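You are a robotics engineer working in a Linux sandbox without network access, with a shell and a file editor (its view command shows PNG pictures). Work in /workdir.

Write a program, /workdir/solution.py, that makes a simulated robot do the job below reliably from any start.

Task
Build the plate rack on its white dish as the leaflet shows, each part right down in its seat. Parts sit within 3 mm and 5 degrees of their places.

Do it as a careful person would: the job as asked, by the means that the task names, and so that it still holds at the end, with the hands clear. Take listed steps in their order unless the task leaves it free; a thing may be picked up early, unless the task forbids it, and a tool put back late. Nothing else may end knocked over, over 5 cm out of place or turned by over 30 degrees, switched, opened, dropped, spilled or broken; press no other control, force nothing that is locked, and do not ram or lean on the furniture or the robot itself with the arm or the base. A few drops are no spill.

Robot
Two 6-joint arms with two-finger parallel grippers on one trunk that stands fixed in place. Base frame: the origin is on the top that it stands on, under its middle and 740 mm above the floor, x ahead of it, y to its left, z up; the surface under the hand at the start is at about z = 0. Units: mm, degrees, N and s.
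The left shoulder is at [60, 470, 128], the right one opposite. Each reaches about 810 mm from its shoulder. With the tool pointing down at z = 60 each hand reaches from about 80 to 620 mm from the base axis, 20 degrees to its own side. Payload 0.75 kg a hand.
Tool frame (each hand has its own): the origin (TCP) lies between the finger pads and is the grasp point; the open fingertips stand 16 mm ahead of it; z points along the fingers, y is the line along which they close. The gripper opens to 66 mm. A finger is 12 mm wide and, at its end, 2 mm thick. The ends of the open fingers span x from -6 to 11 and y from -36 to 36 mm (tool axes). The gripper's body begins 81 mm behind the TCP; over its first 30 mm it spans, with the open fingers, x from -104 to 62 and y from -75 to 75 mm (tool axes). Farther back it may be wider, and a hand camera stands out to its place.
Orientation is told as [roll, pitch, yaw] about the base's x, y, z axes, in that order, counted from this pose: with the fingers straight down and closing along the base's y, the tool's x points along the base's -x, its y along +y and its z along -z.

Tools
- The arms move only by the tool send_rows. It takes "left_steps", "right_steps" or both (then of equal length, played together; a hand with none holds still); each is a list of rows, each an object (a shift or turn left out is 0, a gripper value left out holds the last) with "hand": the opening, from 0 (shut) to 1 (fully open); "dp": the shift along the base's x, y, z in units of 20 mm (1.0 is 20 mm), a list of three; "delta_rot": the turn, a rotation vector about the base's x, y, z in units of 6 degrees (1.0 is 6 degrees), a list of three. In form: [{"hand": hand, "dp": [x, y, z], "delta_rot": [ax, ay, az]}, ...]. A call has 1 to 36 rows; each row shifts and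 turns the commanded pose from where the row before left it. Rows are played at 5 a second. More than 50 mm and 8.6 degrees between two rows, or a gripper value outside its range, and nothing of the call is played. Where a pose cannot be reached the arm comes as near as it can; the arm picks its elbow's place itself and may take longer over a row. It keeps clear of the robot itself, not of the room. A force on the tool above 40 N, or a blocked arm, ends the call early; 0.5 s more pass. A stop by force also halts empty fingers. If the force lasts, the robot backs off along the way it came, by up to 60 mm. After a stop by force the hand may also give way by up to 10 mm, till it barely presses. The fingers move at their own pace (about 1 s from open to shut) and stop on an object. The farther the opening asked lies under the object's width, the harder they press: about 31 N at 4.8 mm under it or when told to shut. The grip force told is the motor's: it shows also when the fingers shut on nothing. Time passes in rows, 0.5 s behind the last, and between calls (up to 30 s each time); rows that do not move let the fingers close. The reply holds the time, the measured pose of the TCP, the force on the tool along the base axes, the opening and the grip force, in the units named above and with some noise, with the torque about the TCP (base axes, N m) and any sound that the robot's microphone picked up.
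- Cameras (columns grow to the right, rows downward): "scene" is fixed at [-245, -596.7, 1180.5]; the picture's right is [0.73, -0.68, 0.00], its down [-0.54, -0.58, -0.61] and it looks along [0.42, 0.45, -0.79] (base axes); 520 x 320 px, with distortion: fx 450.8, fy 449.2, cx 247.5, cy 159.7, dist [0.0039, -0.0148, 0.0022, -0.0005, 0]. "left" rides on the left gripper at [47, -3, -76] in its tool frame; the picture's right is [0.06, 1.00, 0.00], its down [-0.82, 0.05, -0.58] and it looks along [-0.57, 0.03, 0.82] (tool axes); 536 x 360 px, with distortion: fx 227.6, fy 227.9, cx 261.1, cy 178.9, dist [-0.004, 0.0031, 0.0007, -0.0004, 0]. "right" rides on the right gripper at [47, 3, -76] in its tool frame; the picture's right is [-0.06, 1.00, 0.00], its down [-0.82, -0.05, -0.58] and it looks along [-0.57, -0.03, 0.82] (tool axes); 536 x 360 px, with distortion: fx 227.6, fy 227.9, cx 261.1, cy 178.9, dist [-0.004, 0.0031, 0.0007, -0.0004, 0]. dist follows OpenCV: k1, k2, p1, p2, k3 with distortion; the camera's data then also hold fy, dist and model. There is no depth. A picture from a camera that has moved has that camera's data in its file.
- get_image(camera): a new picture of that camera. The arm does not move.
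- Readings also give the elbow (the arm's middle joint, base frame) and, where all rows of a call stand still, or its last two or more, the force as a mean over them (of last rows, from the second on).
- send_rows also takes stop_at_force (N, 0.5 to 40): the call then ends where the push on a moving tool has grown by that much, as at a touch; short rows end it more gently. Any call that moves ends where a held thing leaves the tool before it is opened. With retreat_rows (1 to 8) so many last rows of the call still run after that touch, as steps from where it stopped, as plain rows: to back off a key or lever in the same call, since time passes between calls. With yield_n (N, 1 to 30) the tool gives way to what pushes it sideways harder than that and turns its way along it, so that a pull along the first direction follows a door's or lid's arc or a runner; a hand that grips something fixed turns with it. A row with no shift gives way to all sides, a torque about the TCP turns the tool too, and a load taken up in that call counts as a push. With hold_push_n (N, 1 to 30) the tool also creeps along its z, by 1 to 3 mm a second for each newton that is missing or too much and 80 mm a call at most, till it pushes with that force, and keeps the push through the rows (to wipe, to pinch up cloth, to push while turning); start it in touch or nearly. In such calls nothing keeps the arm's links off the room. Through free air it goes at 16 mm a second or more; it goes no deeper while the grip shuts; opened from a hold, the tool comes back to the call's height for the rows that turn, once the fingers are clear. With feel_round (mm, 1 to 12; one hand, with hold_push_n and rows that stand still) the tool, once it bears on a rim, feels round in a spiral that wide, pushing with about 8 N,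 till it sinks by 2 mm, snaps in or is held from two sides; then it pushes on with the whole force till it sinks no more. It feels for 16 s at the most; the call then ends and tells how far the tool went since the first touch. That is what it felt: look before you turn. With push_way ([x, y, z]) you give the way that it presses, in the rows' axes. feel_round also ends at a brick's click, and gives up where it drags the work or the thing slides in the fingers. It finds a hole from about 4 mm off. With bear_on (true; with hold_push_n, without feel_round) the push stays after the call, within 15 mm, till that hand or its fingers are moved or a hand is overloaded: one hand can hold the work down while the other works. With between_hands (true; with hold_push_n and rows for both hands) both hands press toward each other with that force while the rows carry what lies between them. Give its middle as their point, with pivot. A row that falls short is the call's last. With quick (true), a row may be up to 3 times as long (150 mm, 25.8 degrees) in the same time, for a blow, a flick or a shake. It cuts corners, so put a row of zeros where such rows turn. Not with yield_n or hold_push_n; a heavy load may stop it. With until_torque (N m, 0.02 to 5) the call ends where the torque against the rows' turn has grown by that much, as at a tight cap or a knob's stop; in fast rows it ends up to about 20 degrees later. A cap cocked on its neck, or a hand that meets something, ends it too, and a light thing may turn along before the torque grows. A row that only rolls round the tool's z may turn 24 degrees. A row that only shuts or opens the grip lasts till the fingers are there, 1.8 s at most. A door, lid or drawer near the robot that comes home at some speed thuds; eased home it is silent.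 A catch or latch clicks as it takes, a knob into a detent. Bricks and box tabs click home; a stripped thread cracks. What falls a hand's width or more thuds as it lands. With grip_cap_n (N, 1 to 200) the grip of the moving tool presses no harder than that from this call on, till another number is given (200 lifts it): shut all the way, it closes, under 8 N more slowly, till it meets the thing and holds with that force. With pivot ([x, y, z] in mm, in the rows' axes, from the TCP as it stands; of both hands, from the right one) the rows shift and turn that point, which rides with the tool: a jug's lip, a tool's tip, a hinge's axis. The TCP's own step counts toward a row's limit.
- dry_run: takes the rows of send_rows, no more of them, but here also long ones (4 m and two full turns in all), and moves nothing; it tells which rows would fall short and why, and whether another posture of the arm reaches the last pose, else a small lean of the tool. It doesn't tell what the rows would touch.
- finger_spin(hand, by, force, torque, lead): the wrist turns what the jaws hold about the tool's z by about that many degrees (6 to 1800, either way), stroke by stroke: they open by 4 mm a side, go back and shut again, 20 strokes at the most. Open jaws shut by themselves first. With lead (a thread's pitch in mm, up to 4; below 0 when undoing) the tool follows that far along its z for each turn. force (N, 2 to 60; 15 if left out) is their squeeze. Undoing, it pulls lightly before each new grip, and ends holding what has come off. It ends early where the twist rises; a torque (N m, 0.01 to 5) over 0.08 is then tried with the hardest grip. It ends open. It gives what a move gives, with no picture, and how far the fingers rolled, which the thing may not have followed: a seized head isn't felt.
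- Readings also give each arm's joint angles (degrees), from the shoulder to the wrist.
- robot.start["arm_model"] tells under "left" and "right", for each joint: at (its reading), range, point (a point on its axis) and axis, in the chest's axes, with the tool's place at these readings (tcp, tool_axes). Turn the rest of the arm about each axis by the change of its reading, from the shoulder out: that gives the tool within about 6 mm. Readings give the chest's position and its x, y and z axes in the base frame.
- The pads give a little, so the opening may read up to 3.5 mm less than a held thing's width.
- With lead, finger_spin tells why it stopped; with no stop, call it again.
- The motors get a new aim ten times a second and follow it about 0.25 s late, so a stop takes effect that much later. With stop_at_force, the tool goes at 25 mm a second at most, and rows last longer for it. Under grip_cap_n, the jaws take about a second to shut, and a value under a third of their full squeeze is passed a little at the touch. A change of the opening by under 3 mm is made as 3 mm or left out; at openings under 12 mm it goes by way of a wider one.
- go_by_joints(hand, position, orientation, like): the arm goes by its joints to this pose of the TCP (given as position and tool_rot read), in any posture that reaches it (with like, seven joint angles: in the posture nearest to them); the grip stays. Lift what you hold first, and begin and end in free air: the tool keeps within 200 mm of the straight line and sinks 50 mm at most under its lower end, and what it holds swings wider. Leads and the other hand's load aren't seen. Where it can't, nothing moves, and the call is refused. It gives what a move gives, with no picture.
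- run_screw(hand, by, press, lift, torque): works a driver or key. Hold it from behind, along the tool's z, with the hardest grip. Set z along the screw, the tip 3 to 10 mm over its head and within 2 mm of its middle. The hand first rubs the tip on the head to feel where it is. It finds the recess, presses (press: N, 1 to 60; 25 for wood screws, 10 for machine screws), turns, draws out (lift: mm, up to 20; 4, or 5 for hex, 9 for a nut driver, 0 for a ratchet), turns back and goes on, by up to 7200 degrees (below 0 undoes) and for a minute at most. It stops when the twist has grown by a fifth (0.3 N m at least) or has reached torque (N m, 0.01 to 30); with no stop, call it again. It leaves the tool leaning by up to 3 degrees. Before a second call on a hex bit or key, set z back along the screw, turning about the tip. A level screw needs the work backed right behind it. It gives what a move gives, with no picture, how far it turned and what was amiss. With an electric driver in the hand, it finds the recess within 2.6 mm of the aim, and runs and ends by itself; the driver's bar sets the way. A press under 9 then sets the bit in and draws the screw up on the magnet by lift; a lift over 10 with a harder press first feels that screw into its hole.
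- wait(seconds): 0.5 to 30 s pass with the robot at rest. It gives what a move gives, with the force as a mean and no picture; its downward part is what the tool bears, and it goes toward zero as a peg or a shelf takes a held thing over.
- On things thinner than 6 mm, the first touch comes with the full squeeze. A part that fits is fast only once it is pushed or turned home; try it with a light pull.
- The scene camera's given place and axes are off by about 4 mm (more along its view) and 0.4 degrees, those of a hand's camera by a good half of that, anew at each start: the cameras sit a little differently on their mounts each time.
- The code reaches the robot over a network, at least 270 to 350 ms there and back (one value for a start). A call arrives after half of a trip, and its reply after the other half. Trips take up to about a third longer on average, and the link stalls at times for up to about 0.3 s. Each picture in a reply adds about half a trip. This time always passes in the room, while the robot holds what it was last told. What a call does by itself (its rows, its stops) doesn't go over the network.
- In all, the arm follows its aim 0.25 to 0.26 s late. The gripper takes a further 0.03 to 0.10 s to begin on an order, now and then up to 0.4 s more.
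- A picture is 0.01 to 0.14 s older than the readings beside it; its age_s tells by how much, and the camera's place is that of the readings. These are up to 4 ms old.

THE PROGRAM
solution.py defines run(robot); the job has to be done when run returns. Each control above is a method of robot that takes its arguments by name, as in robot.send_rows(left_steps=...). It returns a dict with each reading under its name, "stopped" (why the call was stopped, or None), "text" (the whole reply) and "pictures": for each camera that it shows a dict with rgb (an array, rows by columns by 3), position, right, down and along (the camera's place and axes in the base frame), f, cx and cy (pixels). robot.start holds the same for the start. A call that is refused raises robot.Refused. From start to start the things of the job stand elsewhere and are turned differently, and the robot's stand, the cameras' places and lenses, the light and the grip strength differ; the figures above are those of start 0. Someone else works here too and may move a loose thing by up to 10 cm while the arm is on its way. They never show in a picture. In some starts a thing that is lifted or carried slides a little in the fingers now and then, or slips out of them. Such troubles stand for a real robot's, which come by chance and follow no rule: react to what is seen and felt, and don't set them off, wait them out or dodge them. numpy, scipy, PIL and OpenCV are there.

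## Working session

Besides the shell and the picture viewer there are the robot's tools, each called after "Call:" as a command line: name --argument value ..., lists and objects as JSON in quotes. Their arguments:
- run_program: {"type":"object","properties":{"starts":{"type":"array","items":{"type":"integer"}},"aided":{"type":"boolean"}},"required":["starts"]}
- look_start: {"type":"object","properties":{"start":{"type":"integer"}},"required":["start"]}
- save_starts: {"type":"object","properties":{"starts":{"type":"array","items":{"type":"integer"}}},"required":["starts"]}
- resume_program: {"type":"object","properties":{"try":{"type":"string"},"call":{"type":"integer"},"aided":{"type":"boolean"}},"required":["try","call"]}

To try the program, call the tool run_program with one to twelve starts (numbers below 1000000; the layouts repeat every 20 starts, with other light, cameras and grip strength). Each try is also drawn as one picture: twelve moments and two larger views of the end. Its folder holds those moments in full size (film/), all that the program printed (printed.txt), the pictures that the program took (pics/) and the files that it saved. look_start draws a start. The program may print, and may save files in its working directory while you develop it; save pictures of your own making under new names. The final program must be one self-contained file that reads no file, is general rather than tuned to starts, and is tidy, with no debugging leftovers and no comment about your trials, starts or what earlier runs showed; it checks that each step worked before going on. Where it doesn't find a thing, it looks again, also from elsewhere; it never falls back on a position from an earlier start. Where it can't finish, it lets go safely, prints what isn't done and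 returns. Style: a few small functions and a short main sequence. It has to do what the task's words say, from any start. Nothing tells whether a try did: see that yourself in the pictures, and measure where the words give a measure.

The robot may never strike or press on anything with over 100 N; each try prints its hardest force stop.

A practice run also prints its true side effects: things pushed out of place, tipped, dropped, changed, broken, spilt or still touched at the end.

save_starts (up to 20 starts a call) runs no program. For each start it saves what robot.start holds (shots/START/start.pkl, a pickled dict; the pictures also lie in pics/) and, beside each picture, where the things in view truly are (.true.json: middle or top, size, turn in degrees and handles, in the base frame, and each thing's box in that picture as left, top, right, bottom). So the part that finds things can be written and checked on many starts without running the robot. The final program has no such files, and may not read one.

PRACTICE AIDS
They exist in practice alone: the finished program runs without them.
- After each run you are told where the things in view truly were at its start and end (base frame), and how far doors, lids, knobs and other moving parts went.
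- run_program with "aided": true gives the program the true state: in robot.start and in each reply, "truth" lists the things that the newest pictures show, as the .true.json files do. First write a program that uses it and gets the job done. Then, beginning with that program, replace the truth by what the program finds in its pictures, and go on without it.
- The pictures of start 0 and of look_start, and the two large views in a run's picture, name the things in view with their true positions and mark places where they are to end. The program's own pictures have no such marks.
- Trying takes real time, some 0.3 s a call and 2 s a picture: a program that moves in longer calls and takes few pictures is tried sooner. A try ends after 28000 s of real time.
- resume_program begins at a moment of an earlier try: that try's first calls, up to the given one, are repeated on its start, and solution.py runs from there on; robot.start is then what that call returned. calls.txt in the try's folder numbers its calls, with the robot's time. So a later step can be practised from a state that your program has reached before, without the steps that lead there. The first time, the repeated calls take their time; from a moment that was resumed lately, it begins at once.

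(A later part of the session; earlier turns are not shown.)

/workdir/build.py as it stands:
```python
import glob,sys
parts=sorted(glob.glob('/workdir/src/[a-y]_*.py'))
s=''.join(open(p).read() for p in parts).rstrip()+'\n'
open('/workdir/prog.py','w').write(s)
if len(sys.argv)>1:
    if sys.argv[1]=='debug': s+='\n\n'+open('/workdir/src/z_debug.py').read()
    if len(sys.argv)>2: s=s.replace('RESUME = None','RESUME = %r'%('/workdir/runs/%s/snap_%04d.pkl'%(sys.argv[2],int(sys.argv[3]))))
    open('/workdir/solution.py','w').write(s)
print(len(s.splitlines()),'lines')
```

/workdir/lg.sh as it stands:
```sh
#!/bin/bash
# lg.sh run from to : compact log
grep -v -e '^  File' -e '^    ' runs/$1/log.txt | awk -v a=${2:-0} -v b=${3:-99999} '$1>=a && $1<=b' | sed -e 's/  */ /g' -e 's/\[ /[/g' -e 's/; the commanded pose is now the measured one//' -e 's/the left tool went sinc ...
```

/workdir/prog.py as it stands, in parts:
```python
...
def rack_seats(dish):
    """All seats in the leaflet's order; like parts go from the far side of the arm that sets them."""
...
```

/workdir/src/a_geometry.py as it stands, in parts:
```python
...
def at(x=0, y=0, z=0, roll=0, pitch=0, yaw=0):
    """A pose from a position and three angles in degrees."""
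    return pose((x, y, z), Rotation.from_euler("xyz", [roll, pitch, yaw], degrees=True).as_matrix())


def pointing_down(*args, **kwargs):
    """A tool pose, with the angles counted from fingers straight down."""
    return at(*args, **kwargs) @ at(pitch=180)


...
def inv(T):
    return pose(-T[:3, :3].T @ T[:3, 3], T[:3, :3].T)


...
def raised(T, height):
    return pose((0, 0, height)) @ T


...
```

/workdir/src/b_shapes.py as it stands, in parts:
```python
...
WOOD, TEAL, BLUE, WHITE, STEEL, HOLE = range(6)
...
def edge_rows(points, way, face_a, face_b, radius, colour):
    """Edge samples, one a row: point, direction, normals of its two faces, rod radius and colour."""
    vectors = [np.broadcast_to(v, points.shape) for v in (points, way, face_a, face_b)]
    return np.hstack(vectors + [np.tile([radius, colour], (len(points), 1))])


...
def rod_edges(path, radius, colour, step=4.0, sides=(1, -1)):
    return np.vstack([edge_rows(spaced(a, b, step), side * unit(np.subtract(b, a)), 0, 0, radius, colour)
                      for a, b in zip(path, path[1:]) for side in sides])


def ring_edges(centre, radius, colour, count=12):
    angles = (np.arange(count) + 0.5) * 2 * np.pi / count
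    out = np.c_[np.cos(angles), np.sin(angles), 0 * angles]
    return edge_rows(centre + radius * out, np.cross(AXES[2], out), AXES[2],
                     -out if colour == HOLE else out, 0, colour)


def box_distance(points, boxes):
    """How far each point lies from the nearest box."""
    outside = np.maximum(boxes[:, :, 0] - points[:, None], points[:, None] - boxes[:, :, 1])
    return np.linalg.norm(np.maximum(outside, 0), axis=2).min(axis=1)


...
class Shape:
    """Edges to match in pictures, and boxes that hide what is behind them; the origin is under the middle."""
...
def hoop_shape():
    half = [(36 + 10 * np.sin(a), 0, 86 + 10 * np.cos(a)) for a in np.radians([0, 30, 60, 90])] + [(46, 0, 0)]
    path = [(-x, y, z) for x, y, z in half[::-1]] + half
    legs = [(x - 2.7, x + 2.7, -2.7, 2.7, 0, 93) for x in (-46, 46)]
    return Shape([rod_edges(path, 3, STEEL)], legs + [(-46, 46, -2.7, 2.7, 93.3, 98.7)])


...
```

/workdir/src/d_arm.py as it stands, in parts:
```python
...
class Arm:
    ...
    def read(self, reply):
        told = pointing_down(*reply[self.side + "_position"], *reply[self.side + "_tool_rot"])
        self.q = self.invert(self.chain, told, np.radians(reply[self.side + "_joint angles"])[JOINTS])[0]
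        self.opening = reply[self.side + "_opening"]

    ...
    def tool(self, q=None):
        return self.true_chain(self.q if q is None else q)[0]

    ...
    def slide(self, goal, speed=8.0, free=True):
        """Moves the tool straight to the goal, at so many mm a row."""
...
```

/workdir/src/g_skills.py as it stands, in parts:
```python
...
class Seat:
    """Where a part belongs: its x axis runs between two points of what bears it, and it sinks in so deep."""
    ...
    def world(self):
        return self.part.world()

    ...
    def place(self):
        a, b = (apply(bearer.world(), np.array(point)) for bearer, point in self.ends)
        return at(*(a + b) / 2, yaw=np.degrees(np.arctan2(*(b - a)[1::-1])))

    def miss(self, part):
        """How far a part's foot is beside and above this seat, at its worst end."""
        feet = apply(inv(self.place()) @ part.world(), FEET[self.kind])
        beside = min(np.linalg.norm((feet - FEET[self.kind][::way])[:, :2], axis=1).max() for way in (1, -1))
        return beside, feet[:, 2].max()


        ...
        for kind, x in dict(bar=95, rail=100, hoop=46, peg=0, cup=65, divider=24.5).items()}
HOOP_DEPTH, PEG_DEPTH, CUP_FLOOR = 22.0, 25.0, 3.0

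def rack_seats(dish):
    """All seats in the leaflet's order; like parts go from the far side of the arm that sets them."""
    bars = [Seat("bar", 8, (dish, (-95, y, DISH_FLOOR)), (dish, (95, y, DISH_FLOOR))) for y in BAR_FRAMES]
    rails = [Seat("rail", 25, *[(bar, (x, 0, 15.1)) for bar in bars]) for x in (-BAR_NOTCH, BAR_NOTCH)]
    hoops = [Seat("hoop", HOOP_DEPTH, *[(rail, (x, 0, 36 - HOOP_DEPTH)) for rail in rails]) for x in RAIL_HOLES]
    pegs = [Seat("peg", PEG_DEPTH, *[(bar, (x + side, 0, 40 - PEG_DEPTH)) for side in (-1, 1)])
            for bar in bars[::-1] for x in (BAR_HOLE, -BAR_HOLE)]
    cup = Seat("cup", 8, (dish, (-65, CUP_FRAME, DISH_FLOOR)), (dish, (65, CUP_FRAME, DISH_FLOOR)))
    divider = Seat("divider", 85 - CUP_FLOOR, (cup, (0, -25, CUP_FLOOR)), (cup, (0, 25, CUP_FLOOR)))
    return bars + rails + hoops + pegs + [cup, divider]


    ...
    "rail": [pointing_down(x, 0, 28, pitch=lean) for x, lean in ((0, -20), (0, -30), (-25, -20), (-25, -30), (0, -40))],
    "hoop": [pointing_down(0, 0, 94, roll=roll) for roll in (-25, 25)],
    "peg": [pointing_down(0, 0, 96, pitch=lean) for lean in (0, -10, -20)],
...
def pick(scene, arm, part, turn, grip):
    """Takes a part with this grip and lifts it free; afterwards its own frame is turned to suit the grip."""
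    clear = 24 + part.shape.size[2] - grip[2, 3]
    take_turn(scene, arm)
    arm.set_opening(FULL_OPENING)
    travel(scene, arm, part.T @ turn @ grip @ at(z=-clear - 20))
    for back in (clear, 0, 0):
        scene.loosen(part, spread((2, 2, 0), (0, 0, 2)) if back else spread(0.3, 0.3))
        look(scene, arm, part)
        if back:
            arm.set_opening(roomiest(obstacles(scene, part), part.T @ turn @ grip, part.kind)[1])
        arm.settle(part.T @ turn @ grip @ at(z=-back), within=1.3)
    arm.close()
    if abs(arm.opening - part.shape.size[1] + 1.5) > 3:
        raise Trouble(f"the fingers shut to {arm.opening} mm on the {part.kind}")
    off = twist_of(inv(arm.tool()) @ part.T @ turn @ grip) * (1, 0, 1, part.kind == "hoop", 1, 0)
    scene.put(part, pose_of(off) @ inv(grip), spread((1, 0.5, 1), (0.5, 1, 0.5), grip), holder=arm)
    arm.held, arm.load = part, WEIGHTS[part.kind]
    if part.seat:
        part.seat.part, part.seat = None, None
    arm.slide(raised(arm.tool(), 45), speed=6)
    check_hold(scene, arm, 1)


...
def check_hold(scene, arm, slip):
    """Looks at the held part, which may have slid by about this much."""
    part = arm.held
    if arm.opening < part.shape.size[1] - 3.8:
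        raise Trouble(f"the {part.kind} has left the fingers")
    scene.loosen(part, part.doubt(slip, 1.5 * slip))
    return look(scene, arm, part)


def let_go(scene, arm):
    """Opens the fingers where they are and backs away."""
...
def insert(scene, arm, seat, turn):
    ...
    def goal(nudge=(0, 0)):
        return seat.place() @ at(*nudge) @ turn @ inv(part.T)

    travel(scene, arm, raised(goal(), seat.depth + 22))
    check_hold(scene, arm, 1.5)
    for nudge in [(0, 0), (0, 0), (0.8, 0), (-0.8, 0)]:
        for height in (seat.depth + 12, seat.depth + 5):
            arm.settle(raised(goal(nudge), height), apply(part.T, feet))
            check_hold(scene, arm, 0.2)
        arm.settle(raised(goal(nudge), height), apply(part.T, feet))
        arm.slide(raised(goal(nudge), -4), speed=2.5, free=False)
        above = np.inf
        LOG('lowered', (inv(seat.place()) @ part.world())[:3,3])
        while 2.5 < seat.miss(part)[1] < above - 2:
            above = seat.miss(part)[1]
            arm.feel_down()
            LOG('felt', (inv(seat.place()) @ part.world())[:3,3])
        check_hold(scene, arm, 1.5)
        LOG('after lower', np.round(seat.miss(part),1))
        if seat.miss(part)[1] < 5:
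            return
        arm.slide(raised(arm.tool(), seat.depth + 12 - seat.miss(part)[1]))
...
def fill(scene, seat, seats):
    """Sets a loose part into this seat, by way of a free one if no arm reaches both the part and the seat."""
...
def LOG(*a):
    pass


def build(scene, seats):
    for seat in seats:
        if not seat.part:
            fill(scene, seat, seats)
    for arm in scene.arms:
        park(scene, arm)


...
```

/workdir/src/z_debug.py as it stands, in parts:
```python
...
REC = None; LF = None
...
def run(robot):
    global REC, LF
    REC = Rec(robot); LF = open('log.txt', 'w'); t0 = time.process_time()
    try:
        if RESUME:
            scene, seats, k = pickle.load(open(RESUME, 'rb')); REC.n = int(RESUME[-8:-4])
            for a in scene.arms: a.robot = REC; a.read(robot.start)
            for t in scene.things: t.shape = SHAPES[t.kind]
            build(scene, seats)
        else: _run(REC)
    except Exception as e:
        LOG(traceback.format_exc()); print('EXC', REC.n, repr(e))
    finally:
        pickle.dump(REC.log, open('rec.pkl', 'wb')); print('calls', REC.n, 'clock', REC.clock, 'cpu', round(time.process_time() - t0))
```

```bash
cd /workdir; cp -r src old/src_b; python - <<'E'
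import re
def sub(f,a,b,n=1):
    s=open(f).read(); assert s.count(a)>=1,(f,a); open(f,'w').write(s.replace(a,b) if n==0 else s.replace(a,b,n))
f='src/b_shapes.py'
sub(f,'''def box_distance(''','''def tip_edges(centre, radius, colour):
    """The outline of an upright rod's rounded end."""
    rows = ring_edges(centre, 0, colour, 16)
    return edge_rows(rows[:, :3], rows[:, 3:6], 0, 0, radius, colour)


def box_distance(''')
sub(f,'''for a in np.radians([0, 30, 60, 90])] + [(46, 0, 0)]''','''for a in np.radians([0, 30, 60, 90])] + [(46, 0, 3)]''')
sub(f,'''    return Shape([rod_edges(path, 3, STEEL)], legs + [(-46, 46, -2.7, 2.7, 93.3, 98.7)])''',
'''    return Shape([rod_edges(path, 2.9, STEEL)] + [tip_edges(end, 2.9, STEEL) for end in (path[0], path[-1])],
                 legs + [(-46, 46, -2.7, 2.7, 93.3, 98.7)])''')
f='src/g_skills.py'
sub(f,'HOOP_DEPTH, PEG_DEPTH, CUP_FLOOR = 22.0, 25.0, 3.0','HOOP_DEPTH, PEG_DEPTH, CUP_FLOOR = 20.5, 25.0, 3.0')
sub(f,'Seat("rail", 25, *[(bar, (x, 0, 15.1))','Seat("rail", 24, *[(bar, (x, 0, 16))')
sub(f,'"hoop": [pointing_down(0, 0, 94, roll=roll) for roll in (-25, 25)],','"hoop": [pointing_down(0, 0, 96, roll=roll) @ at(z=-6) for roll in (-25, 25)],')
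sub(f,'if abs(arm.opening - part.shape.size[1] + 1.5) > 3:','if arm.opening < 0.4 or abs(arm.opening - part.shape.size[1] + 1.5) > 3:')
sub(f,'if arm.opening < part.shape.size[1] - 3.8:','if arm.opening < 0.4:')
sub(f,'''        arm.slide(raised(goal(nudge), -4), speed=2.5, free=False)
        above = np.inf
''','''        if seat.depth > 10:
            arm.slide(raised(goal(nudge), seat.depth - 8), speed=2.5, free=False)
            check_hold(scene, arm, 1)
            LOG('entered', (inv(seat.place()) @ part.world())[:3,3], seat.depth)
            if seat.miss(part)[1] > seat.depth - 3:
                arm.slide(raised(arm.tool(), 12))
                continue
        arm.slide(raised(goal(nudge), -4), speed=2.5, free=False)
        above = np.inf
''')
sub(f,'while 2.5 < seat.miss(part)[1] < above - 2:','while 3.5 < seat.miss(part)[1] < above - 2:')
sub(f,'''        if not seat.part:
            fill(scene, seat, seats)
''','''        for attempt in range(2):
            try:
                if not seat.part:
                    fill(scene, seat, seats)
            except Trouble as trouble:
                print(seats.index(seat), trouble)
                for arm in scene.arms:
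                    if arm.held:
                        let_go(scene, arm)
''')
E
export OMP_NUM_THREADS=1; python build.py debug 014_start7 134; grep -n "" runs/014_start7/calls.txt | sed -n 130,138p | cut -c1-200
```

```text
1288 lines
130:130 313.9 s send_rows
131:131 315.3 s send_rows
132:132 318.2 s send_rows
133:133 319.9 s send_rows
134:134 320.2 s get_image
135:135 328.6 s send_rows
136:136 332.0 s send_rows
137:137 332.4 s get_image
138:138 334.9 s send_rows
```

```bash
cd /workdir; python - <<'E'
def sub(f,a,b,n=1):
    s=open(f).read(); assert s.count(a)>=1,(f,a); open(f,'w').write(s.replace(a,b,n))
sub('src/z_debug.py','''            for a in scene.arms: a.robot = REC; a.read(robot.start)
''','''            for a in scene.arms: a.robot = REC
            old, seats = seats, rack_seats(scene.things[0])
            for o, s in zip(old, seats):
                s.part = o.part
                if s.part: s.part.seat = s
''')
E
cat > sub.py <<'E'
def sub(f,a,b,n=1):
    f=f if '/' in f else [p for p in __import__('glob').glob('/workdir/src/'+f+'_*.py')][0]
    s=open(f).read(); assert s.count(a)>=1,(f,a); assert n!=1 or s.count(a)==1,('many',f,a); open(f,'w').write(s.replace(a,b))
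E
export OMP_NUM_THREADS=1; python build.py debug 014_start7 134
```

```text
1292 lines
```

Call:
resume_program --try "014_start7" --call 134 --aided true

```text
start 7: the program ran to its end; ended at 1373 s after 496 calls; force stops 0; side effects: none; picture: runs/015_start7/film.png
truly, at the start (base frame, mm): cross bar middle [421.0, 314.0, 36.0], turned -90.0 degrees; cross bar middle [457.0, 246.0, 36.0], turned 90.0 degrees; long rail middle [446.0, -1.0, 34.0], turned -90.0 degrees; long rail middle [492.0, -1.0, 34.0], turned -90.0 degrees; plate hoop middle [291.0, 404.0, 69.0], turned -90.0 degrees; plate hoop middle [291.0, 368.0, 69.0], turned -90.0 degrees; plate hoop middle [291.0, 332.0, 69.0], turned -90.0 degrees; plate hoop middle [291.0, 296.0, 69.0], turned -90.0 degrees; plate hoop middle [291.0, 260.0, 69.0], turned -90.0 degrees; plate hoop middle [291.0, 224.0, 69.0], turned -90.0 degrees; glass peg middle [451.0, -239.0, 75.0], turned -90.0 degrees; glass peg middle [451.0, -287.0, 75.0], turned -90.0 degrees; glass peg middle [451.0, -335.0, 75.0], turned -90.0 degrees; glass peg middle [451.0, -383.0, 75.0], turned -90.0 degrees; cutlery cup middle [372.0, -320.0, 59.0], turned 3.0 degrees; cup divider middle [299.0, -366.0, 66.0], turned -90.0 degrees
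truly, at the end (base frame, mm): cross bar middle [307.0, 139.0, 42.0], turned 0.0 degrees; cross bar middle [307.0, -61.0, 42.0], turned 0.0 degrees; long rail middle [262.0, 39.0, 56.0], turned -90.0 degrees; long rail middle [352.0, 39.0, 56.0], turned -90.0 degrees; plate hoop middle [306.0, 22.0, 103.0], turned -90.0 degrees; plate hoop middle [306.0, -7.0, 103.0], turned -90.0 degrees; plate hoop middle [307.0, -38.0, 103.0], turned -90.0 degrees; plate hoop middle [266.0, -1.0, 99.0], turned -27.0 degrees; plate hoop middle [329.0, 217.0, 29.0], turned -90.0 degrees; plate hoop middle [307.0, 63.0, 54.0], turned -10.0 degrees; glass peg middle [175.0, -29.0, 27.0], turned 92.0 degrees; glass peg middle [387.0, -61.0, 97.0], turned -62.0 degrees; glass peg middle [451.0, -335.0, 75.0], turned -90.0 degrees; glass peg middle [227.0, -61.0, 97.0], turned 43.0 degrees; cutlery cup middle [306.0, -133.0, 65.0], turned -90.0 degrees; cup divider middle [306.0, -133.0, 76.0], turned -90.0 degrees
5 the hoop is 4.9 mm beside and 1.5 mm above its seat
5 the hoop does not go into its seat
6 the hoop is 6.7 mm beside and 2.2 mm above its seat
6 the hoop does not go into its seat
7 the hoop is 6.1 mm beside and 3.5 mm above its seat
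7 the hoop is not seen where it should be
8 the hoop does not go into its seat
8 the hoop is not seen where it should be
9 the hoop is not seen where it should be
9 the hoop is not seen where it should be
10 no free way for the left arm
10 the fingers shut to 0.0 mm on the peg
11 the fingers shut to 0.0 mm on the peg
11 the peg is not seen where it should be
13 the peg is not seen where it should be
13 the peg is not seen where it should be
calls 630 clock 1372.6 cpu 135
```

```bash
cd /workdir; W=190 ./lg.sh 015_start7 134 230; grep -A1 "look" runs/015_start7/log.txt | grep hoop | head -0
```

```text
 134 0 === fill 4 hoop
 134 0 > pick
 137 332 look l [289.8 351. 157.5 -155.6 -0.1 179.9] op 65.8 dis:56/0.21 hoo:217/0.61 rai:72/0.59 rai:43/0.40 hoo:48/0.28 hoo:50/0.38 hoo:94/0.36 hoo:61/0.35 hoo:51/0.40
 137 332 hoop [289.2 330.4 18.7 0.4 0.2 -0.1] dish: [-15.9 333.2 2.9 0.4 0.2 0.2] true [291. 332. 69.] yaw -90.0 tilt 0 err [-1.3 0.9 -0.7]
 138 335 settle [0.2 10.2 18.2]
 139 337 settle [-0.6 -0. -0. ]
 140 337 look l [288.6 341.3 138.6 -155.4 -0.5 180. ] op 21.0 hoo:187/0.60 rai:69/0.55 hoo:45/0.35 hoo:47/0.40 hoo:57/0.35 hoo:53/0.35
 140 337 hoop [289.1 330.7 18.9 0.3 0.1 -0. ] dish: [-15.9 333.5 3.1 0.3 0. 0.2] true [291. 332. 69.] yaw -90.0 tilt 0 err [-1.4 1.2 -0.5]
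 140 337 settle [-0.6 8.6 18.2]
 141 340 settle [0.4 -0.3 0.9]
 142 340 look l [289.5 332.4 120.9 -154.9 -0.1 -179.9] op 21.0 dis?:46/0.18 hoo:133/0.62 rai:64/0.58 hoo:56/0.34 hoo:52/0.30
 142 340 hoop [288.9 331.2 19.3 0.2 -0. 0.1] dish: [-15.8 333.7 3.5 0.2 -0.1 0.3] true [291. 332. 69.] yaw -90.0 tilt 0 err [-1.4 1.5 -0.2]
 142 340 settle [0.6 -0.9 0.2]
 145 346 look l [286.5 331.4 165.7 -154.8 0. 179.5] op 2.8 dis:96/0.24 hoo:254/0.60 rai:108/0.62 rai:63/0.44 bar:98/0.63 bar:56/0.70 hoo:73/0.37 hoo:63/0.39 hoo:51/0.36
 145 346 hoop held [-0.6 43.3 89.4 -152.8 0.6 -179.9] dish: [-16.7 335.2 50.6 2. -0.6 -0.2] true [290. 331. 115.] yaw -90.0 tilt 2 err [-1.7 2.5 0.9]
 145 346 > insert
 147 353 look l [304.9 -37.1 193.2 -153.3 -1. -179.9] op 2.8 dis:140/0.41 peg:41/0.55 cup:237/0.48 rai:117/0.62 rai:73/0.52 bar:56/0.50 div:43/0.49 hoo:53/0.37 div:59/0.49
 147 353 hoop held [-0.6 44.8 88.6 -151.8 0.3 -179.8] dish: [0.7 -33.8 78. 1.5 0.5 0.2] true [306. -34. 145.] yaw -90.0 tilt 1 err [0.6 -1.1 -1.7]
 147 353 settle [-0. 2.3 8.6 -0. 1.9 7.7]
 148 356 settle [0.5 -0.5 -0.1 0.5 -0.5 -0.1]
 149 356 look l [304.5 -37.7 184.7 -151.7 -0.3 -179.7] op 2.8 dis:132/0.43 cup:239/0.49 rai:102/0.62 rai:69/0.57 bar:56/0.53 div:43/0.45 hoo:53/0.40 div:60/0.50
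 149 356 hoop held [-0.7 44.9 88.8 -151.7 0.4 -179.7] dish: [1.7 -36.8 69.2 -0. -0.2 0.4] true [307. -36. 137.] yaw -90.0 tilt 1 err [-0. -0.8 -2.4]
 149 356 settle [0.9 -0.9 6.3 0.9 -1. 6.6]
 150 359 settle [0.4 0.8 -0.8 0.4 0.5 -0.6]
 151 359 look l [304.1 -36.8 176.4 -151.7 -0.3 -179.7] op 2.8 dis:113/0.39 cup:236/0.50 rai:92/0.60 rai:68/0.62 bar:54/0.57 div:42/0.47 hoo:52/0.39 div:58/0.50
 151 359 hoop held [-0.6 44.9 88.8 -151.8 0.3 -179.6] dish: [1.3 -35.8 60.9 -0. -0.2 0.2] true [306. -35. 129.] yaw -90.0 tilt 0 err [0.6 -0.8 -2.7]
 151 359 settle [0.4 0.2 -1.9 0.4 -0.2 -1.7]
 153 362 look l [304.6 -37.3 164.6 -151.3 -0.3 -179.4] op 2.8 dis:110/0.40 cup:236/0.51 rai:71/0.62 rai:65/0.62 bar:45/0.63 div:42/0.46 hoo:42/0.35 div:55/0.52
 153 362 hoop held [-0.8 44.1 89.2 -152.3 0.4 -179.6] dish: [2. -37.9 49.3 -0.9 -0.3 0.6] true [307. -35. 117.] yaw -89.0 tilt 0 err [0.3 -2.1 -2.4]
 153 362 entered [1.1 -2.1 12. ] 20.5
 154 366 lowered [1.3 -1.4 -1.1]
 155 366 look l [304.9 -37.7 150.9 -151.7 -0.2 -179.3] op 2.8 dis:107/0.39 cup:231/0.51 rai:58/0.60 rai:63/0.63 div:41/0.51 hoo:41/0.40 div:48/0.53
 155 366 hoop held [-0.2 44.5 88.6 -151.9 -0.3 -179.4] dish: [2. -37. 35.8 -0.2 0.1 0.2] true [307. -35. 103.] yaw -89.0 tilt 0 err [0.6 -1.8 -1.8]
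 155 366 after lower [1.8 -1.3]
 155 366 > let_go
 159 375 > confirm
 160 375 look l [305.8 -16. 187.9 -151.4 0.4 -179.2] op 66.1 dis:159/0.45 cup:210/0.48 rai:76/0.65 rai:77/0.64 bar:76/0.56 hoo:70/0.39 div:55/0.51
 160 375 hoop [305. -39.5 51.3 0.5 -0. -0.1] dish: [2.3 -36. 35.3 0.5 -0.1 0.1] true [307. -35. 103.] yaw -89.0 tilt 0 err [0.7 -1.4 -2.4]
 160 375 confirm 1.5 -1.9
 160 375 === fill 5 hoop
 160 375 > pick
 162 383 look l [286.7 385.9 162.3 -154. -0. -180. ] op 66.1 dis?:48/0.18 hoo:265/0.65 rai:56/0.65 hoo:49/0.40 hoo:59/0.45 hoo:74/0.38 hoo:60/0.37 hoo:43/0.49
 162 383 hoop [288.1 365.2 20.3 -0.9 0.2 -0.2] dish: [-15.8 369. 4.4 -0.9 0.1 -0.1] true [291. 368. 69.] yaw -90.0 tilt 0 err [-1.2 1.8 0.7]
 163 386 settle [-1.4 8. 20.7]
 164 388 settle [0.3 0.1 0. ]
 165 388 look l [289. 378.2 139.5 -153.6 -0.3 179.8] op 21.8 dis?:66/0.19 hoo?:197/0.60 rai:50/0.60 bar:71/0.60 hoo:42/0.38 hoo:66/0.36 hoo:54/0.39
 165 388 hoop [288. 365.1 20.3 -0.9 0.3 -0.3] dish: [-16. 369.1 4.4 -0.9 0.2 -0.1] true [291. 368. 69.] yaw -90.0 tilt 0 err [-1.3 1.9 0.8]
 165 388 settle [0.6 8.9 17.8]
 166 391 settle [0.1 0.6 -1.3]
 167 391 look l [288.9 369.1 120.2 -153.8 -0.5 179.9] op 21.8 hoo:174/0.63 rai:44/0.56 hoo:56/0.38 hoo:55/0.35
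 167 391 hoop [288. 365.2 20.6 -0.8 0.3 -0.1] dish: [-16. 369.4 4.7 -0.8 0.3 0. ] true [291. 368. 69.] yaw -90.0 tilt 0 err [-1.3 2. 1.1]
 167 391 settle [0.4 -0.1 -1.8]
 170 397 look l [289.1 367.5 166.5 -153.7 -0. 179.5] op 2.8 dis?:51/0.18 hoo:249/0.61 rai:69/0.61 bar:47/0.71 hoo:49/0.29 hoo:64/0.38 hoo:70/0.42 hoo:51/0.37
 170 397 hoop held [-0.2 43.6 88.3 -152.7 0.2 -179.9] dish: [-14.5 371.5 52. 1. -0.3 -0.4] true [292. 367. 115.] yaw -91.0 tilt 1 err [-1.2 3.6 2.4]
 170 397 > insert
 172 404 look l [304.4 -8. 189.1 -153. -0.3 -179.2] op 2.8 dis:159/0.46 peg:57/0.49 cup:216/0.50 rai:110/0.59 rai:82/0.62 bar:48/0.60 hoo:52/0.37 div:50/0.50
 172 404 hoop held [-0.3 43.9 86.6 -152.5 0.4 -180. ] dish: [1.2 -4.4 75.9 0.5 -0.1 1.1] true [307. -5. 141.] yaw -89.0 tilt 0 err [-0.3 0.2 0.2]
 172 404 settle [0.4 1. 6. 0.4 1.6 6.1]
 173 407 settle [0. 1.3 -0.9 0. 1.1 -0.9]
 174 409 settle [1.3 -1.1 3. 1.3 -0.6 3. ]
 175 411 settle [-1.9 -0.4 -2.8 -1.9 -0.4 -3. ]
 176 412 settle [0. 1.2 2.2 0. 0.7 2.4]
 177 412 look l [303.9 -8.2 184.7 -152.7 -0.2 -179.8] op 2.8 dis:173/0.46 peg:56/0.49 cup:217/0.49 rai:103/0.58 rai:82/0.64 bar:53/0.54 hoo:52/0.40 div:50/0.51
 177 412 hoop held [-0.3 44. 86. -152.4 0.4 180. ] dish: [1. -4.9 72. 0.3 -0.2 0.6] true [306. -6. 137.] yaw -90.0 tilt 0 err [0.3 0.9 0.3]
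 177 412 settle [0.1 0.9 9.1 0.1 0.6 9.3]
 178 416 settle [1.1 0.3 -0.7 1.1 0.2 -0.4]
 179 416 look l [304.6 -8.4 174.1 -152.4 -0.1 -179.6] op 2.8 dis:174/0.50 peg:55/0.53 cup:214/0.51 rai:100/0.57 rai:78/0.64 bar:50/0.54 hoo:52/0.39 div:49/0.51
 179 416 hoop held [-0.3 43.9 85.5 -152.4 0.4 180. ] dish: [2. -5.5 61.9 0. -0.3 0.7] true [307. -6. 126.] yaw -90.0 tilt 0 err [0.3 0.5 1.2]
 179 416 settle [1.1 0.2 -1. 1.1 0.1 -0.7]
 180 418 settle [-1.2 -0.2 1. -1.2 -0.5 0.5]
 181 420 settle [-0.7 -0.9 1.1 -0.7 -1. 0.8]
 183 423 look l [303.4 -8.7 160.1 -152.5 -0.2 -179.5] op 2.8 dis:149/0.50 peg:49/0.49 cup:212/0.50 rai:81/0.60 rai:78/0.65 hoo:42/0.44
 183 423 hoop held [-0.4 44.2 84.7 -152.2 0.3 -179.7] dish: [1. -5. 48.4 0.4 -0.2 0.5] true [306. -6. 113.] yaw -89.0 tilt 1 err [0.3 0.7 0.8]
 183 423 entered [0.1 0.6 11.2] 20.5
 184 427 lowered [0.8 -4.1 2.1]
 185 427 look l [304. -12.1 150.5 -151.5 -0.1 -179.4] op 2.8 dis:132/0.48 peg:41/0.55 cup:213/0.52 rai:67/0.62 rai:68/0.65 hoo:43/0.45 div:41/0.51
 185 427 hoop held [0.1 45.7 82.6 -151.2 -0.2 -179.5] dish: [1.4 -7.8 39.9 0.3 -0. 0.1] true [307. -7. 103.] yaw -90.0 tilt 3 err [-0.1 -1.1 2.3]
 185 427 after lower [2.7 2.7]
 185 427 > let_go
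 189 436 > confirm
 190 436 look l [304.5 9. 188.9 -151.7 0.4 -179. ] op 65.8 dis:174/0.49 cup:203/0.50 rai:92/0.65 rai:85/0.64 hoo:74/0.41 hoo:69/0.41 div:48/0.53
 190 436 hoop [304. -13.4 54.8 -0.1 -0.1 -0.3] dish: [1.5 -9.8 38.6 -0.1 -0.2 -0.2] true [307. -8. 103.] yaw -90.0 tilt 3 err [-0.2 -1.7 1. ]
 190 436 confirm 4.9 1.5
 190 436 TROUBLE in confirm the hoop is 4.9 mm beside and 1.5 mm above its seat
 190 436 === fill 5 hoop
 190 436 > pick
 192 442 look l [288.6 314.9 161.7 -154.1 0.2 179.9] op 65.8 dis:89/0.29 hoo:238/0.63 rai:76/0.61 rai:68/0.49 bar:56/0.64 bar:55/0.74 hoo:53/0.37 hoo:96/0.33 hoo:62/0.37
 192 442 hoop [287.7 292. 20.8 -0.6 0.3 -0.3] dish: [-15.8 296. 4.7 -0.6 0.2 -0.1] true [291. 296. 69.] yaw -90.0 tilt 0 err [-1.2 0.5 1. ]
 193 445 settle [-1.1 10.6 19.8]
 194 447 settle [-1.1 -1.3 -0.7]
 195 449 settle [-1.3 -0.6 -1.2]
 196 449 look l [287.6 304.2 140.4 -154.4 -0.4 179.5] op 21.6 dis?:86/0.20 hoo:193/0.64 rai:99/0.58 rai:62/0.42 bar:48/0.74 hoo:48/0.32 hoo:57/0.39 hoo:53/0.38
 196 449 hoop [287.7 292. 20.8 -0.7 0.3 -0.1] dish: [-15.9 296.2 4.7 -0.6 0.2 0.1] true [291. 296. 69.] yaw -90.0 tilt 0 err [-1.2 0.8 1.1]
 196 449 settle [-0.7 8.4 18.1]
 197 452 settle [0.9 0.4 0.6]
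 198 452 look l [289.2 295.6 122.5 -154.7 -0.2 179.7] op 21.6 dis:65/0.24 hoo:127/0.65 rai:88/0.58 rai:53/0.44 hoo:55/0.31 hoo:55/0.32
 198 452 hoop [287.8 292. 21. -0.6 0.3 -0. ] dish: [-15.9 296.3 4.9 -0.6 0.2 0.1] true [291. 296. 69.] yaw -90.0 tilt 0 err [-1.2 0.8 1.3]
 198 452 settle [0.9 0. 0.1]
 201 458 look l [291.2 293.6 168.4 -154.3 0.2 179.6] op 4.8 dis:63/0.39 hoo:257/0.61 rai:119/0.63 rai:83/0.47 bar:79/0.59 bar:58/0.72 hoo:61/0.41 hoo:52/0.36
 201 458 hoop held [0.8 42.8 90.8 -153.2 0.1 -180. ] dish: [-13.7 297.7 51.8 1.1 -0.4 -0.1] true [293. 295. 115.] yaw -90.0 tilt 1 err [-1.5 1.7 2.1]
 201 458 > insert
 203 466 look l [306.2 -7.4 194.5 -153.2 -0.4 -179.1] op 4.8 dis:131/0.51 peg:56/0.51 cup:215/0.49 rai:111/0.59 rai:76/0.63 bar:45/0.57 hoo:55/0.31 div:52/0.49
 203 466 hoop held [1.3 46.1 87.3 -151. -0.1 -179.9] dish: [0.2 -0.6 79.5 2.2 0.5 1. ] true [306. -3. 144.] yaw -89.0 tilt 3 err [0.2 0.5 0.8]
 203 466 settle [-0.6 4.8 10.1 -0.6 5.2 9.3]
 204 469 settle [0.5 0.6 -0.8 0.5 1. -0.8]
 205 469 look l [306.3 -9.3 183.6 -151.4 0.1 -179.1] op 4.8 dis:124/0.49 peg:54/0.50 cup:217/0.51 rai:102/0.59 rai:69/0.63 bar:41/0.63 hoo:56/0.30 div:54/0.54
 205 469 hoop held [1.9 46. 85.9 -151. -0.6 -179.9] dish: [0.8 -5. 69.9 0.4 0.3 0.7] true [306. -4. 133.] yaw -90.0 tilt 4 err [0.6 -1.4 2.3]
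 205 469 settle [-0. 0.5 7.4 -0. 0.6 6.8]
 206 471 settle [0.4 0.7 -0. 0.4 0.5 0.2]
 207 471 look l [305.6 -8.6 175.7 -150.8 0.7 -179.3] op 4.8 dis:143/0.51 peg:49/0.56 cup:214/0.50 rai:100/0.59 rai:66/0.64 hoo:56/0.36 div:51/0.53
 207 471 hoop held [2.1 45.8 84.9 -151.1 -0.8 -179.9] dish: [1.1 -5. 62.9 -0.3 -0.1 0.5] true [306. -4. 125.] yaw -90.0 tilt 4 err [0.5 -0.8 3.3]
 207 471 settle [0.2 0.7 0.1 0.2 0.3 0.2]
 209 475 look l [304.5 -12.2 168.9 -149.8 1.1 -179.1] op 2.2 dis:131/0.46 peg:55/0.50 cup:213/0.50 rai:92/0.55 rai:61/0.65 hoo:40/0.27 div:53/0.55
 209 475 hoop held [3.2 46.7 83.4 -150.6 -1.7 -179.8] dish: [-0.2 -9.2 56.9 -0.7 0.2 0.1] true [306. -3. 123.] yaw -90.0 tilt 7 err [-0.5 -5.6 -0.7]
 209 475 entered [-1.2 -3.6 19.6] 20.5
 210 478 settle [-1.4 -3.1 -1. -1.4 -4.4 -1.6]
 211 480 settle [0.2 1.1 0. 0.2 0.8 0.1]
 212 480 look l [305. -9.1 180.8 -150.5 1.4 -178.6] op 2.2 dis:139/0.45 peg:65/0.52 cup:216/0.50 rai:107/0.57 rai:56/0.65 bar:48/0.65 hoo:52/0.24 div:55/0.55
 212 480 hoop held [3.2 46.5 82.3 -150.7 -1.8 -179.8] dish: [1. -4.5 69.9 -0.1 -0. 0.5] true [306. 1. 135.] yaw -89.0 tilt 7 err [0.5 -5.4 0.2]
 212 480 settle [0.1 1.2 7.1 0.1 0.9 7.1]
 213 483 settle [0.9 -0.4 0.1 0.9 0.1 0.5]
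 214 483 look l [305.1 -9.9 173.1 -150.3 1.7 -178.2] op 2.2 dis:143/0.48 peg:66/0.49 cup:213/0.50 rai:104/0.56 rai:48/0.65 bar:45/0.62 hoo:51/0.26 div:51/0.52
 214 483 hoop held [3.5 46.2 81.5 -150.8 -2.1 -179.7] dish: [1.4 -5.8 63. -0.5 -0. 0.8] true [307. 0. 128.] yaw -89.0 tilt 7 err [-0.1 -5.4 0.3]
 214 483 settle [0.5 -0.3 0.2 0.5 -0.2 0.2]
 216 486 look l [304.8 -14.3 167.9 -149.6 2. -178. ] op 2.2 dis:116/0.45 peg:67/0.51 cup:214/0.51 rai:94/0.57 rai:44/0.63 hoo:33/0.37 div:51/0.52
 216 486 hoop held [4.4 46.4 81. -150.7 -2.7 -179.7] dish: [0.9 -10.7 58.1 -1. 0.1 0.6] true [306. -2. 123.] yaw -89.0 tilt 9 err [0.5 -7.8 0.4]
 216 486 entered [-0.1 -5.1 20.8] 20.5
 217 489 settle [-2. -5.2 0.8 -2. -5.5 0.4]
 218 491 settle [-0.9 -0.5 -0.2 -0.9 -0.4 -0.6]
 219 491 look l [305.1 -10.8 178.6 -150.4 2. -177.9] op 2.0 dis:136/0.46 peg:68/0.51 cup:218/0.51 rai:106/0.58 rai:45/0.62 bar:46/0.62 hoo:51/0.25 div:53/0.53
 219 491 hoop held [4.3 46.3 79.8 -150.7 -2.7 -179.7] dish: [1.3 -5.5 69.9 -0.3 0.1 0.8] true [307. 2. 134.] yaw -89.0 tilt 10 err [-0.1 -7.3 1.2]
 219 491 settle [-0.5 -0. 7.3 -0.5 0.1 7. ]
 220 494 settle [0.2 0.1 -0.9 0.2 -0.1 -0.9]
 221 494 look l [305.5 -11.7 170. -150.7 2.2 -178.1] op 2.0 dis:138/0.48 peg:68/0.54 cup:214/0.52 rai:104/0.57 bar:42/0.61 hoo:51/0.21 div:50/0.54
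 221 494 hoop held [5. 46.2 79.7 -150.8 -3. -179.7] dish: [1.6 -6. 61.4 0. 0.1 0.4] true [307. 1. 125.] yaw -89.0 tilt 10 err [0.2 -7. 1.7]
 221 494 settle [-0.2 -0.2 -1.2 -0.2 -0.7 -1.5]
 223 498 look l [306. -15.6 165.8 -149.4 2.8 -177.9] op 1.7 dis:111/0.47 peg:69/0.53 cup:213/0.52 rai:95/0.57 hoo:34/0.36 div:52/0.53
 223 498 hoop held [1.8 49.2 77.4 -148.6 -0.9 -179.6] dish: [6.4 -8.6 57.9 0.8 -2.3 1.4] true [308. -1. 123.] yaw -90.0 tilt 13 err [2. -8.4 0.2]
 223 498 entered [5.4 -3.1 20.6] 20.5
 224 501 settle [5.7 -4.3 -1.9 5.6 -3.5 1.8]
 225 503 settle [0.8 0.7 -0.7 0.8 0.6 -0.4]
 226 503 look l [303.6 -11.4 176.5 -148.8 0.7 -178.6] op 1.7 dis:132/0.45 peg:56/0.50 cup:214/0.49 rai:99/0.57 rai:63/0.53 hoo:42/0.31 div:55/0.53
 226 503 hoop held [1. 56.9 90.2 -143.4 -2.1 -178.9] dish: [1.7 -5.5 53.5 5.4 0.5 -0.5] true [307. -8. 103.] yaw -90.0 tilt 4 err [0.6 -2.1 15.7]
 226 503 settle [1.4 1. -8.8 1.4 -0.8 -9.6]
 227 506 settle [0.5 -1.2 0.2 0.5 -0.9 0.1]
 228 508 settle [0.8 0.8 -0.4 0.8 1.4 -0.4]
 229 509 settle [-1.3 -1.7 0.2 -1.3 -1.9 0.2]
 230 511 settle [0.6 0.5 0.9 0.6 0.4 0.8]
```

View /workdir/runs/015_start7/film.png

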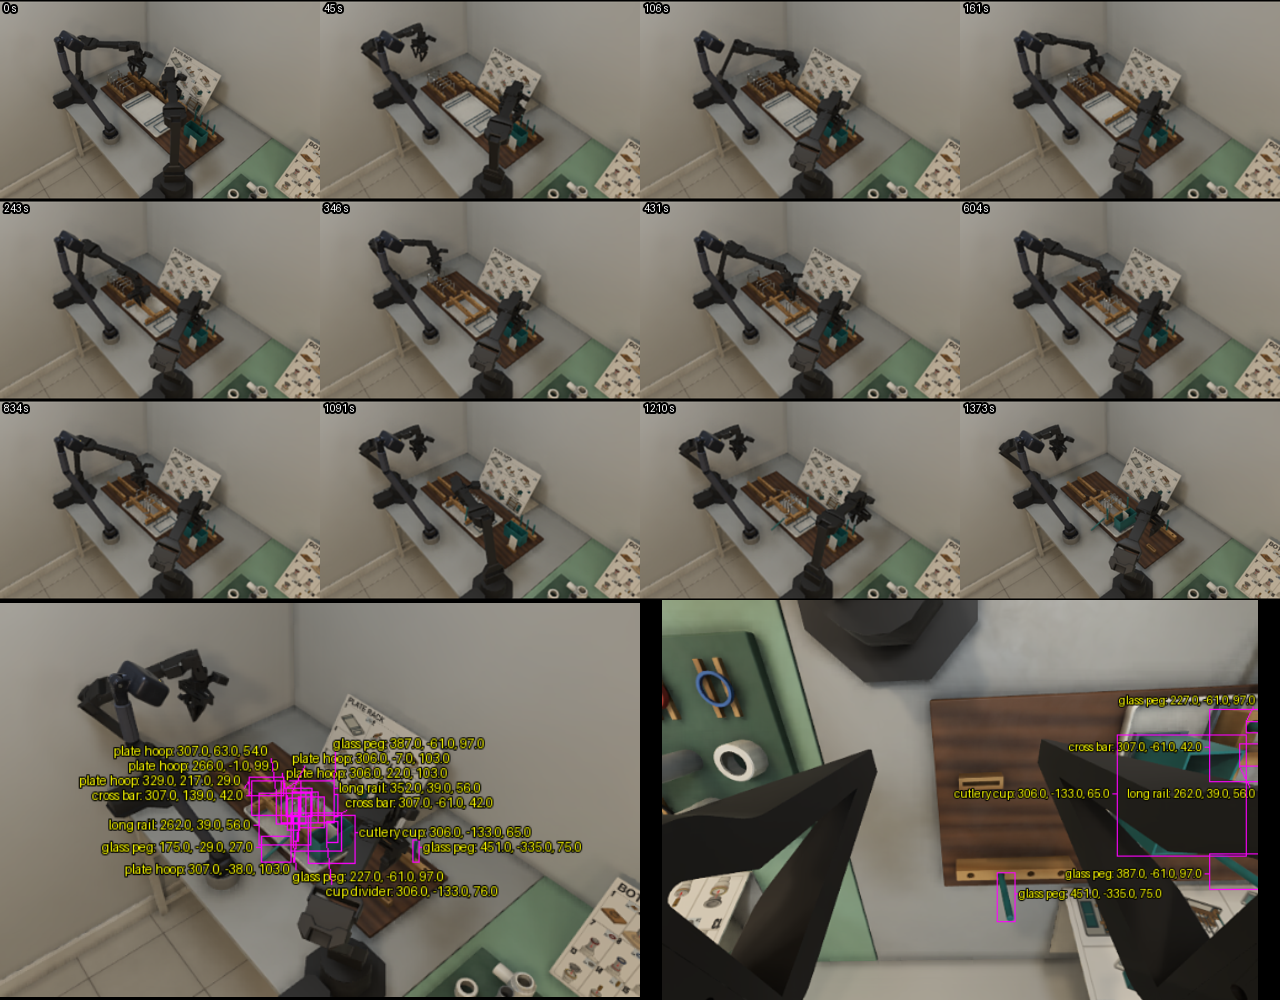

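```bash
cd /workdir; cat > lg.sh <<'E'
#!/bin/bash
# lg.sh run from to : compact log (S=1 shows settles, L=1 shows look scores)
grep -v -e '^  File' -e '^    ' runs/$1/log.txt | awk -v a=${2:-0} -v b=${3:-99999} '$1>=a && $1<=b' | { [ -n "$S" ] && cat || grep -v ' settle '; } | { [ -n "$L" ] && cat || sed -e 's/\( op [0-9.]*\) .*/\1/'; } | sed -e 's/  */ /g' -e 's/\[ /[/g' -e 's/; the commanded pose is now the measured one//' -e 's/the left tool went since the first touch//' -e "s/'hold_push_n': 9, 'push_way': .0, 0, -1., //" -e 's/^ //' -e 's/\. / /g' -e 's/\.\]/]/g' | awk '/ look /{if(p)print p; p=$0; next} {if(p && ($3 ~ /^(hoop|peg|bar|rail|cup|divider)$/)){$1="";$2="";print p $0; p=""} else {if(p)print p; p=""; print}} END{if(p)print p}' | cut -c1-${W:-210}
E
grep -n "fill\|TROUBLE\|!!" runs/015_start7/log.txt | cut -c1-150 | tail -48
```

```text
1: 134     0 === fill 4 hoop
40: 160   375 === fill 5 hoop
84: 190   436 TROUBLE in confirm the hoop is 4.9 mm beside and 1.5 mm above its seat
85: 190   436 === fill 5 hoop
161: 240   543 !! stopped in row 3 (left hand): the force on the tool changed by as much as was asked; the commanded pose now lies on the row's line, 
169: 243   548 TROUBLE in insert the hoop does not go into its seat
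171: 247   557 === fill 6 hoop
213: 275   612 TROUBLE in confirm the hoop is 6.7 mm beside and 2.2 mm above its seat
214: 275   612 === fill 6 hoop
285: 320   698 TROUBLE in insert the hoop does not go into its seat
287: 324   706 === fill 7 hoop
330: 353   759 TROUBLE in confirm the hoop is 6.1 mm beside and 3.5 mm above its seat
331: 353   759 === fill 7 hoop
343: 360   772 TROUBLE in pick the hoop is not seen where it should be
344: 360   772 === fill 8 hoop
426: 417   878 TROUBLE in insert the hoop does not go into its seat
428: 421   886 === fill 8 hoop
432: 423   889 TROUBLE in pick the hoop is not seen where it should be
433: 423   889 === fill 9 hoop
437: 425   892 TROUBLE in pick the hoop is not seen where it should be
438: 425   892 === fill 9 hoop
442: 427   896 TROUBLE in pick the hoop is not seen where it should be
443: 427   896 === fill 10 peg
501: 468   996 TROUBLE in insert no free way for the left arm
503: 472  1006 === fill 10 peg
517: 481  1026 TROUBLE in pick the fingers shut to 0.0 mm on the peg
518: 481  1026 === fill 11 peg
532: 491  1050 TROUBLE in pick the fingers shut to 0.0 mm on the peg
533: 491  1050 === fill 11 peg
575: 521  1122 TROUBLE in confirm the peg is not seen where it should be
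576: 521  1122 === fill 12 peg
623: 554  1194 === fill 13 peg
648: 572  1240 TROUBLE in insert the peg is not seen where it should be
650: 576  1248 === fill 13 peg
654: 578  1259 TROUBLE in pick the peg is not seen where it should be
655: 578  1259 === fill 14 cup
694: 602  1308 === fill 15 divider
```

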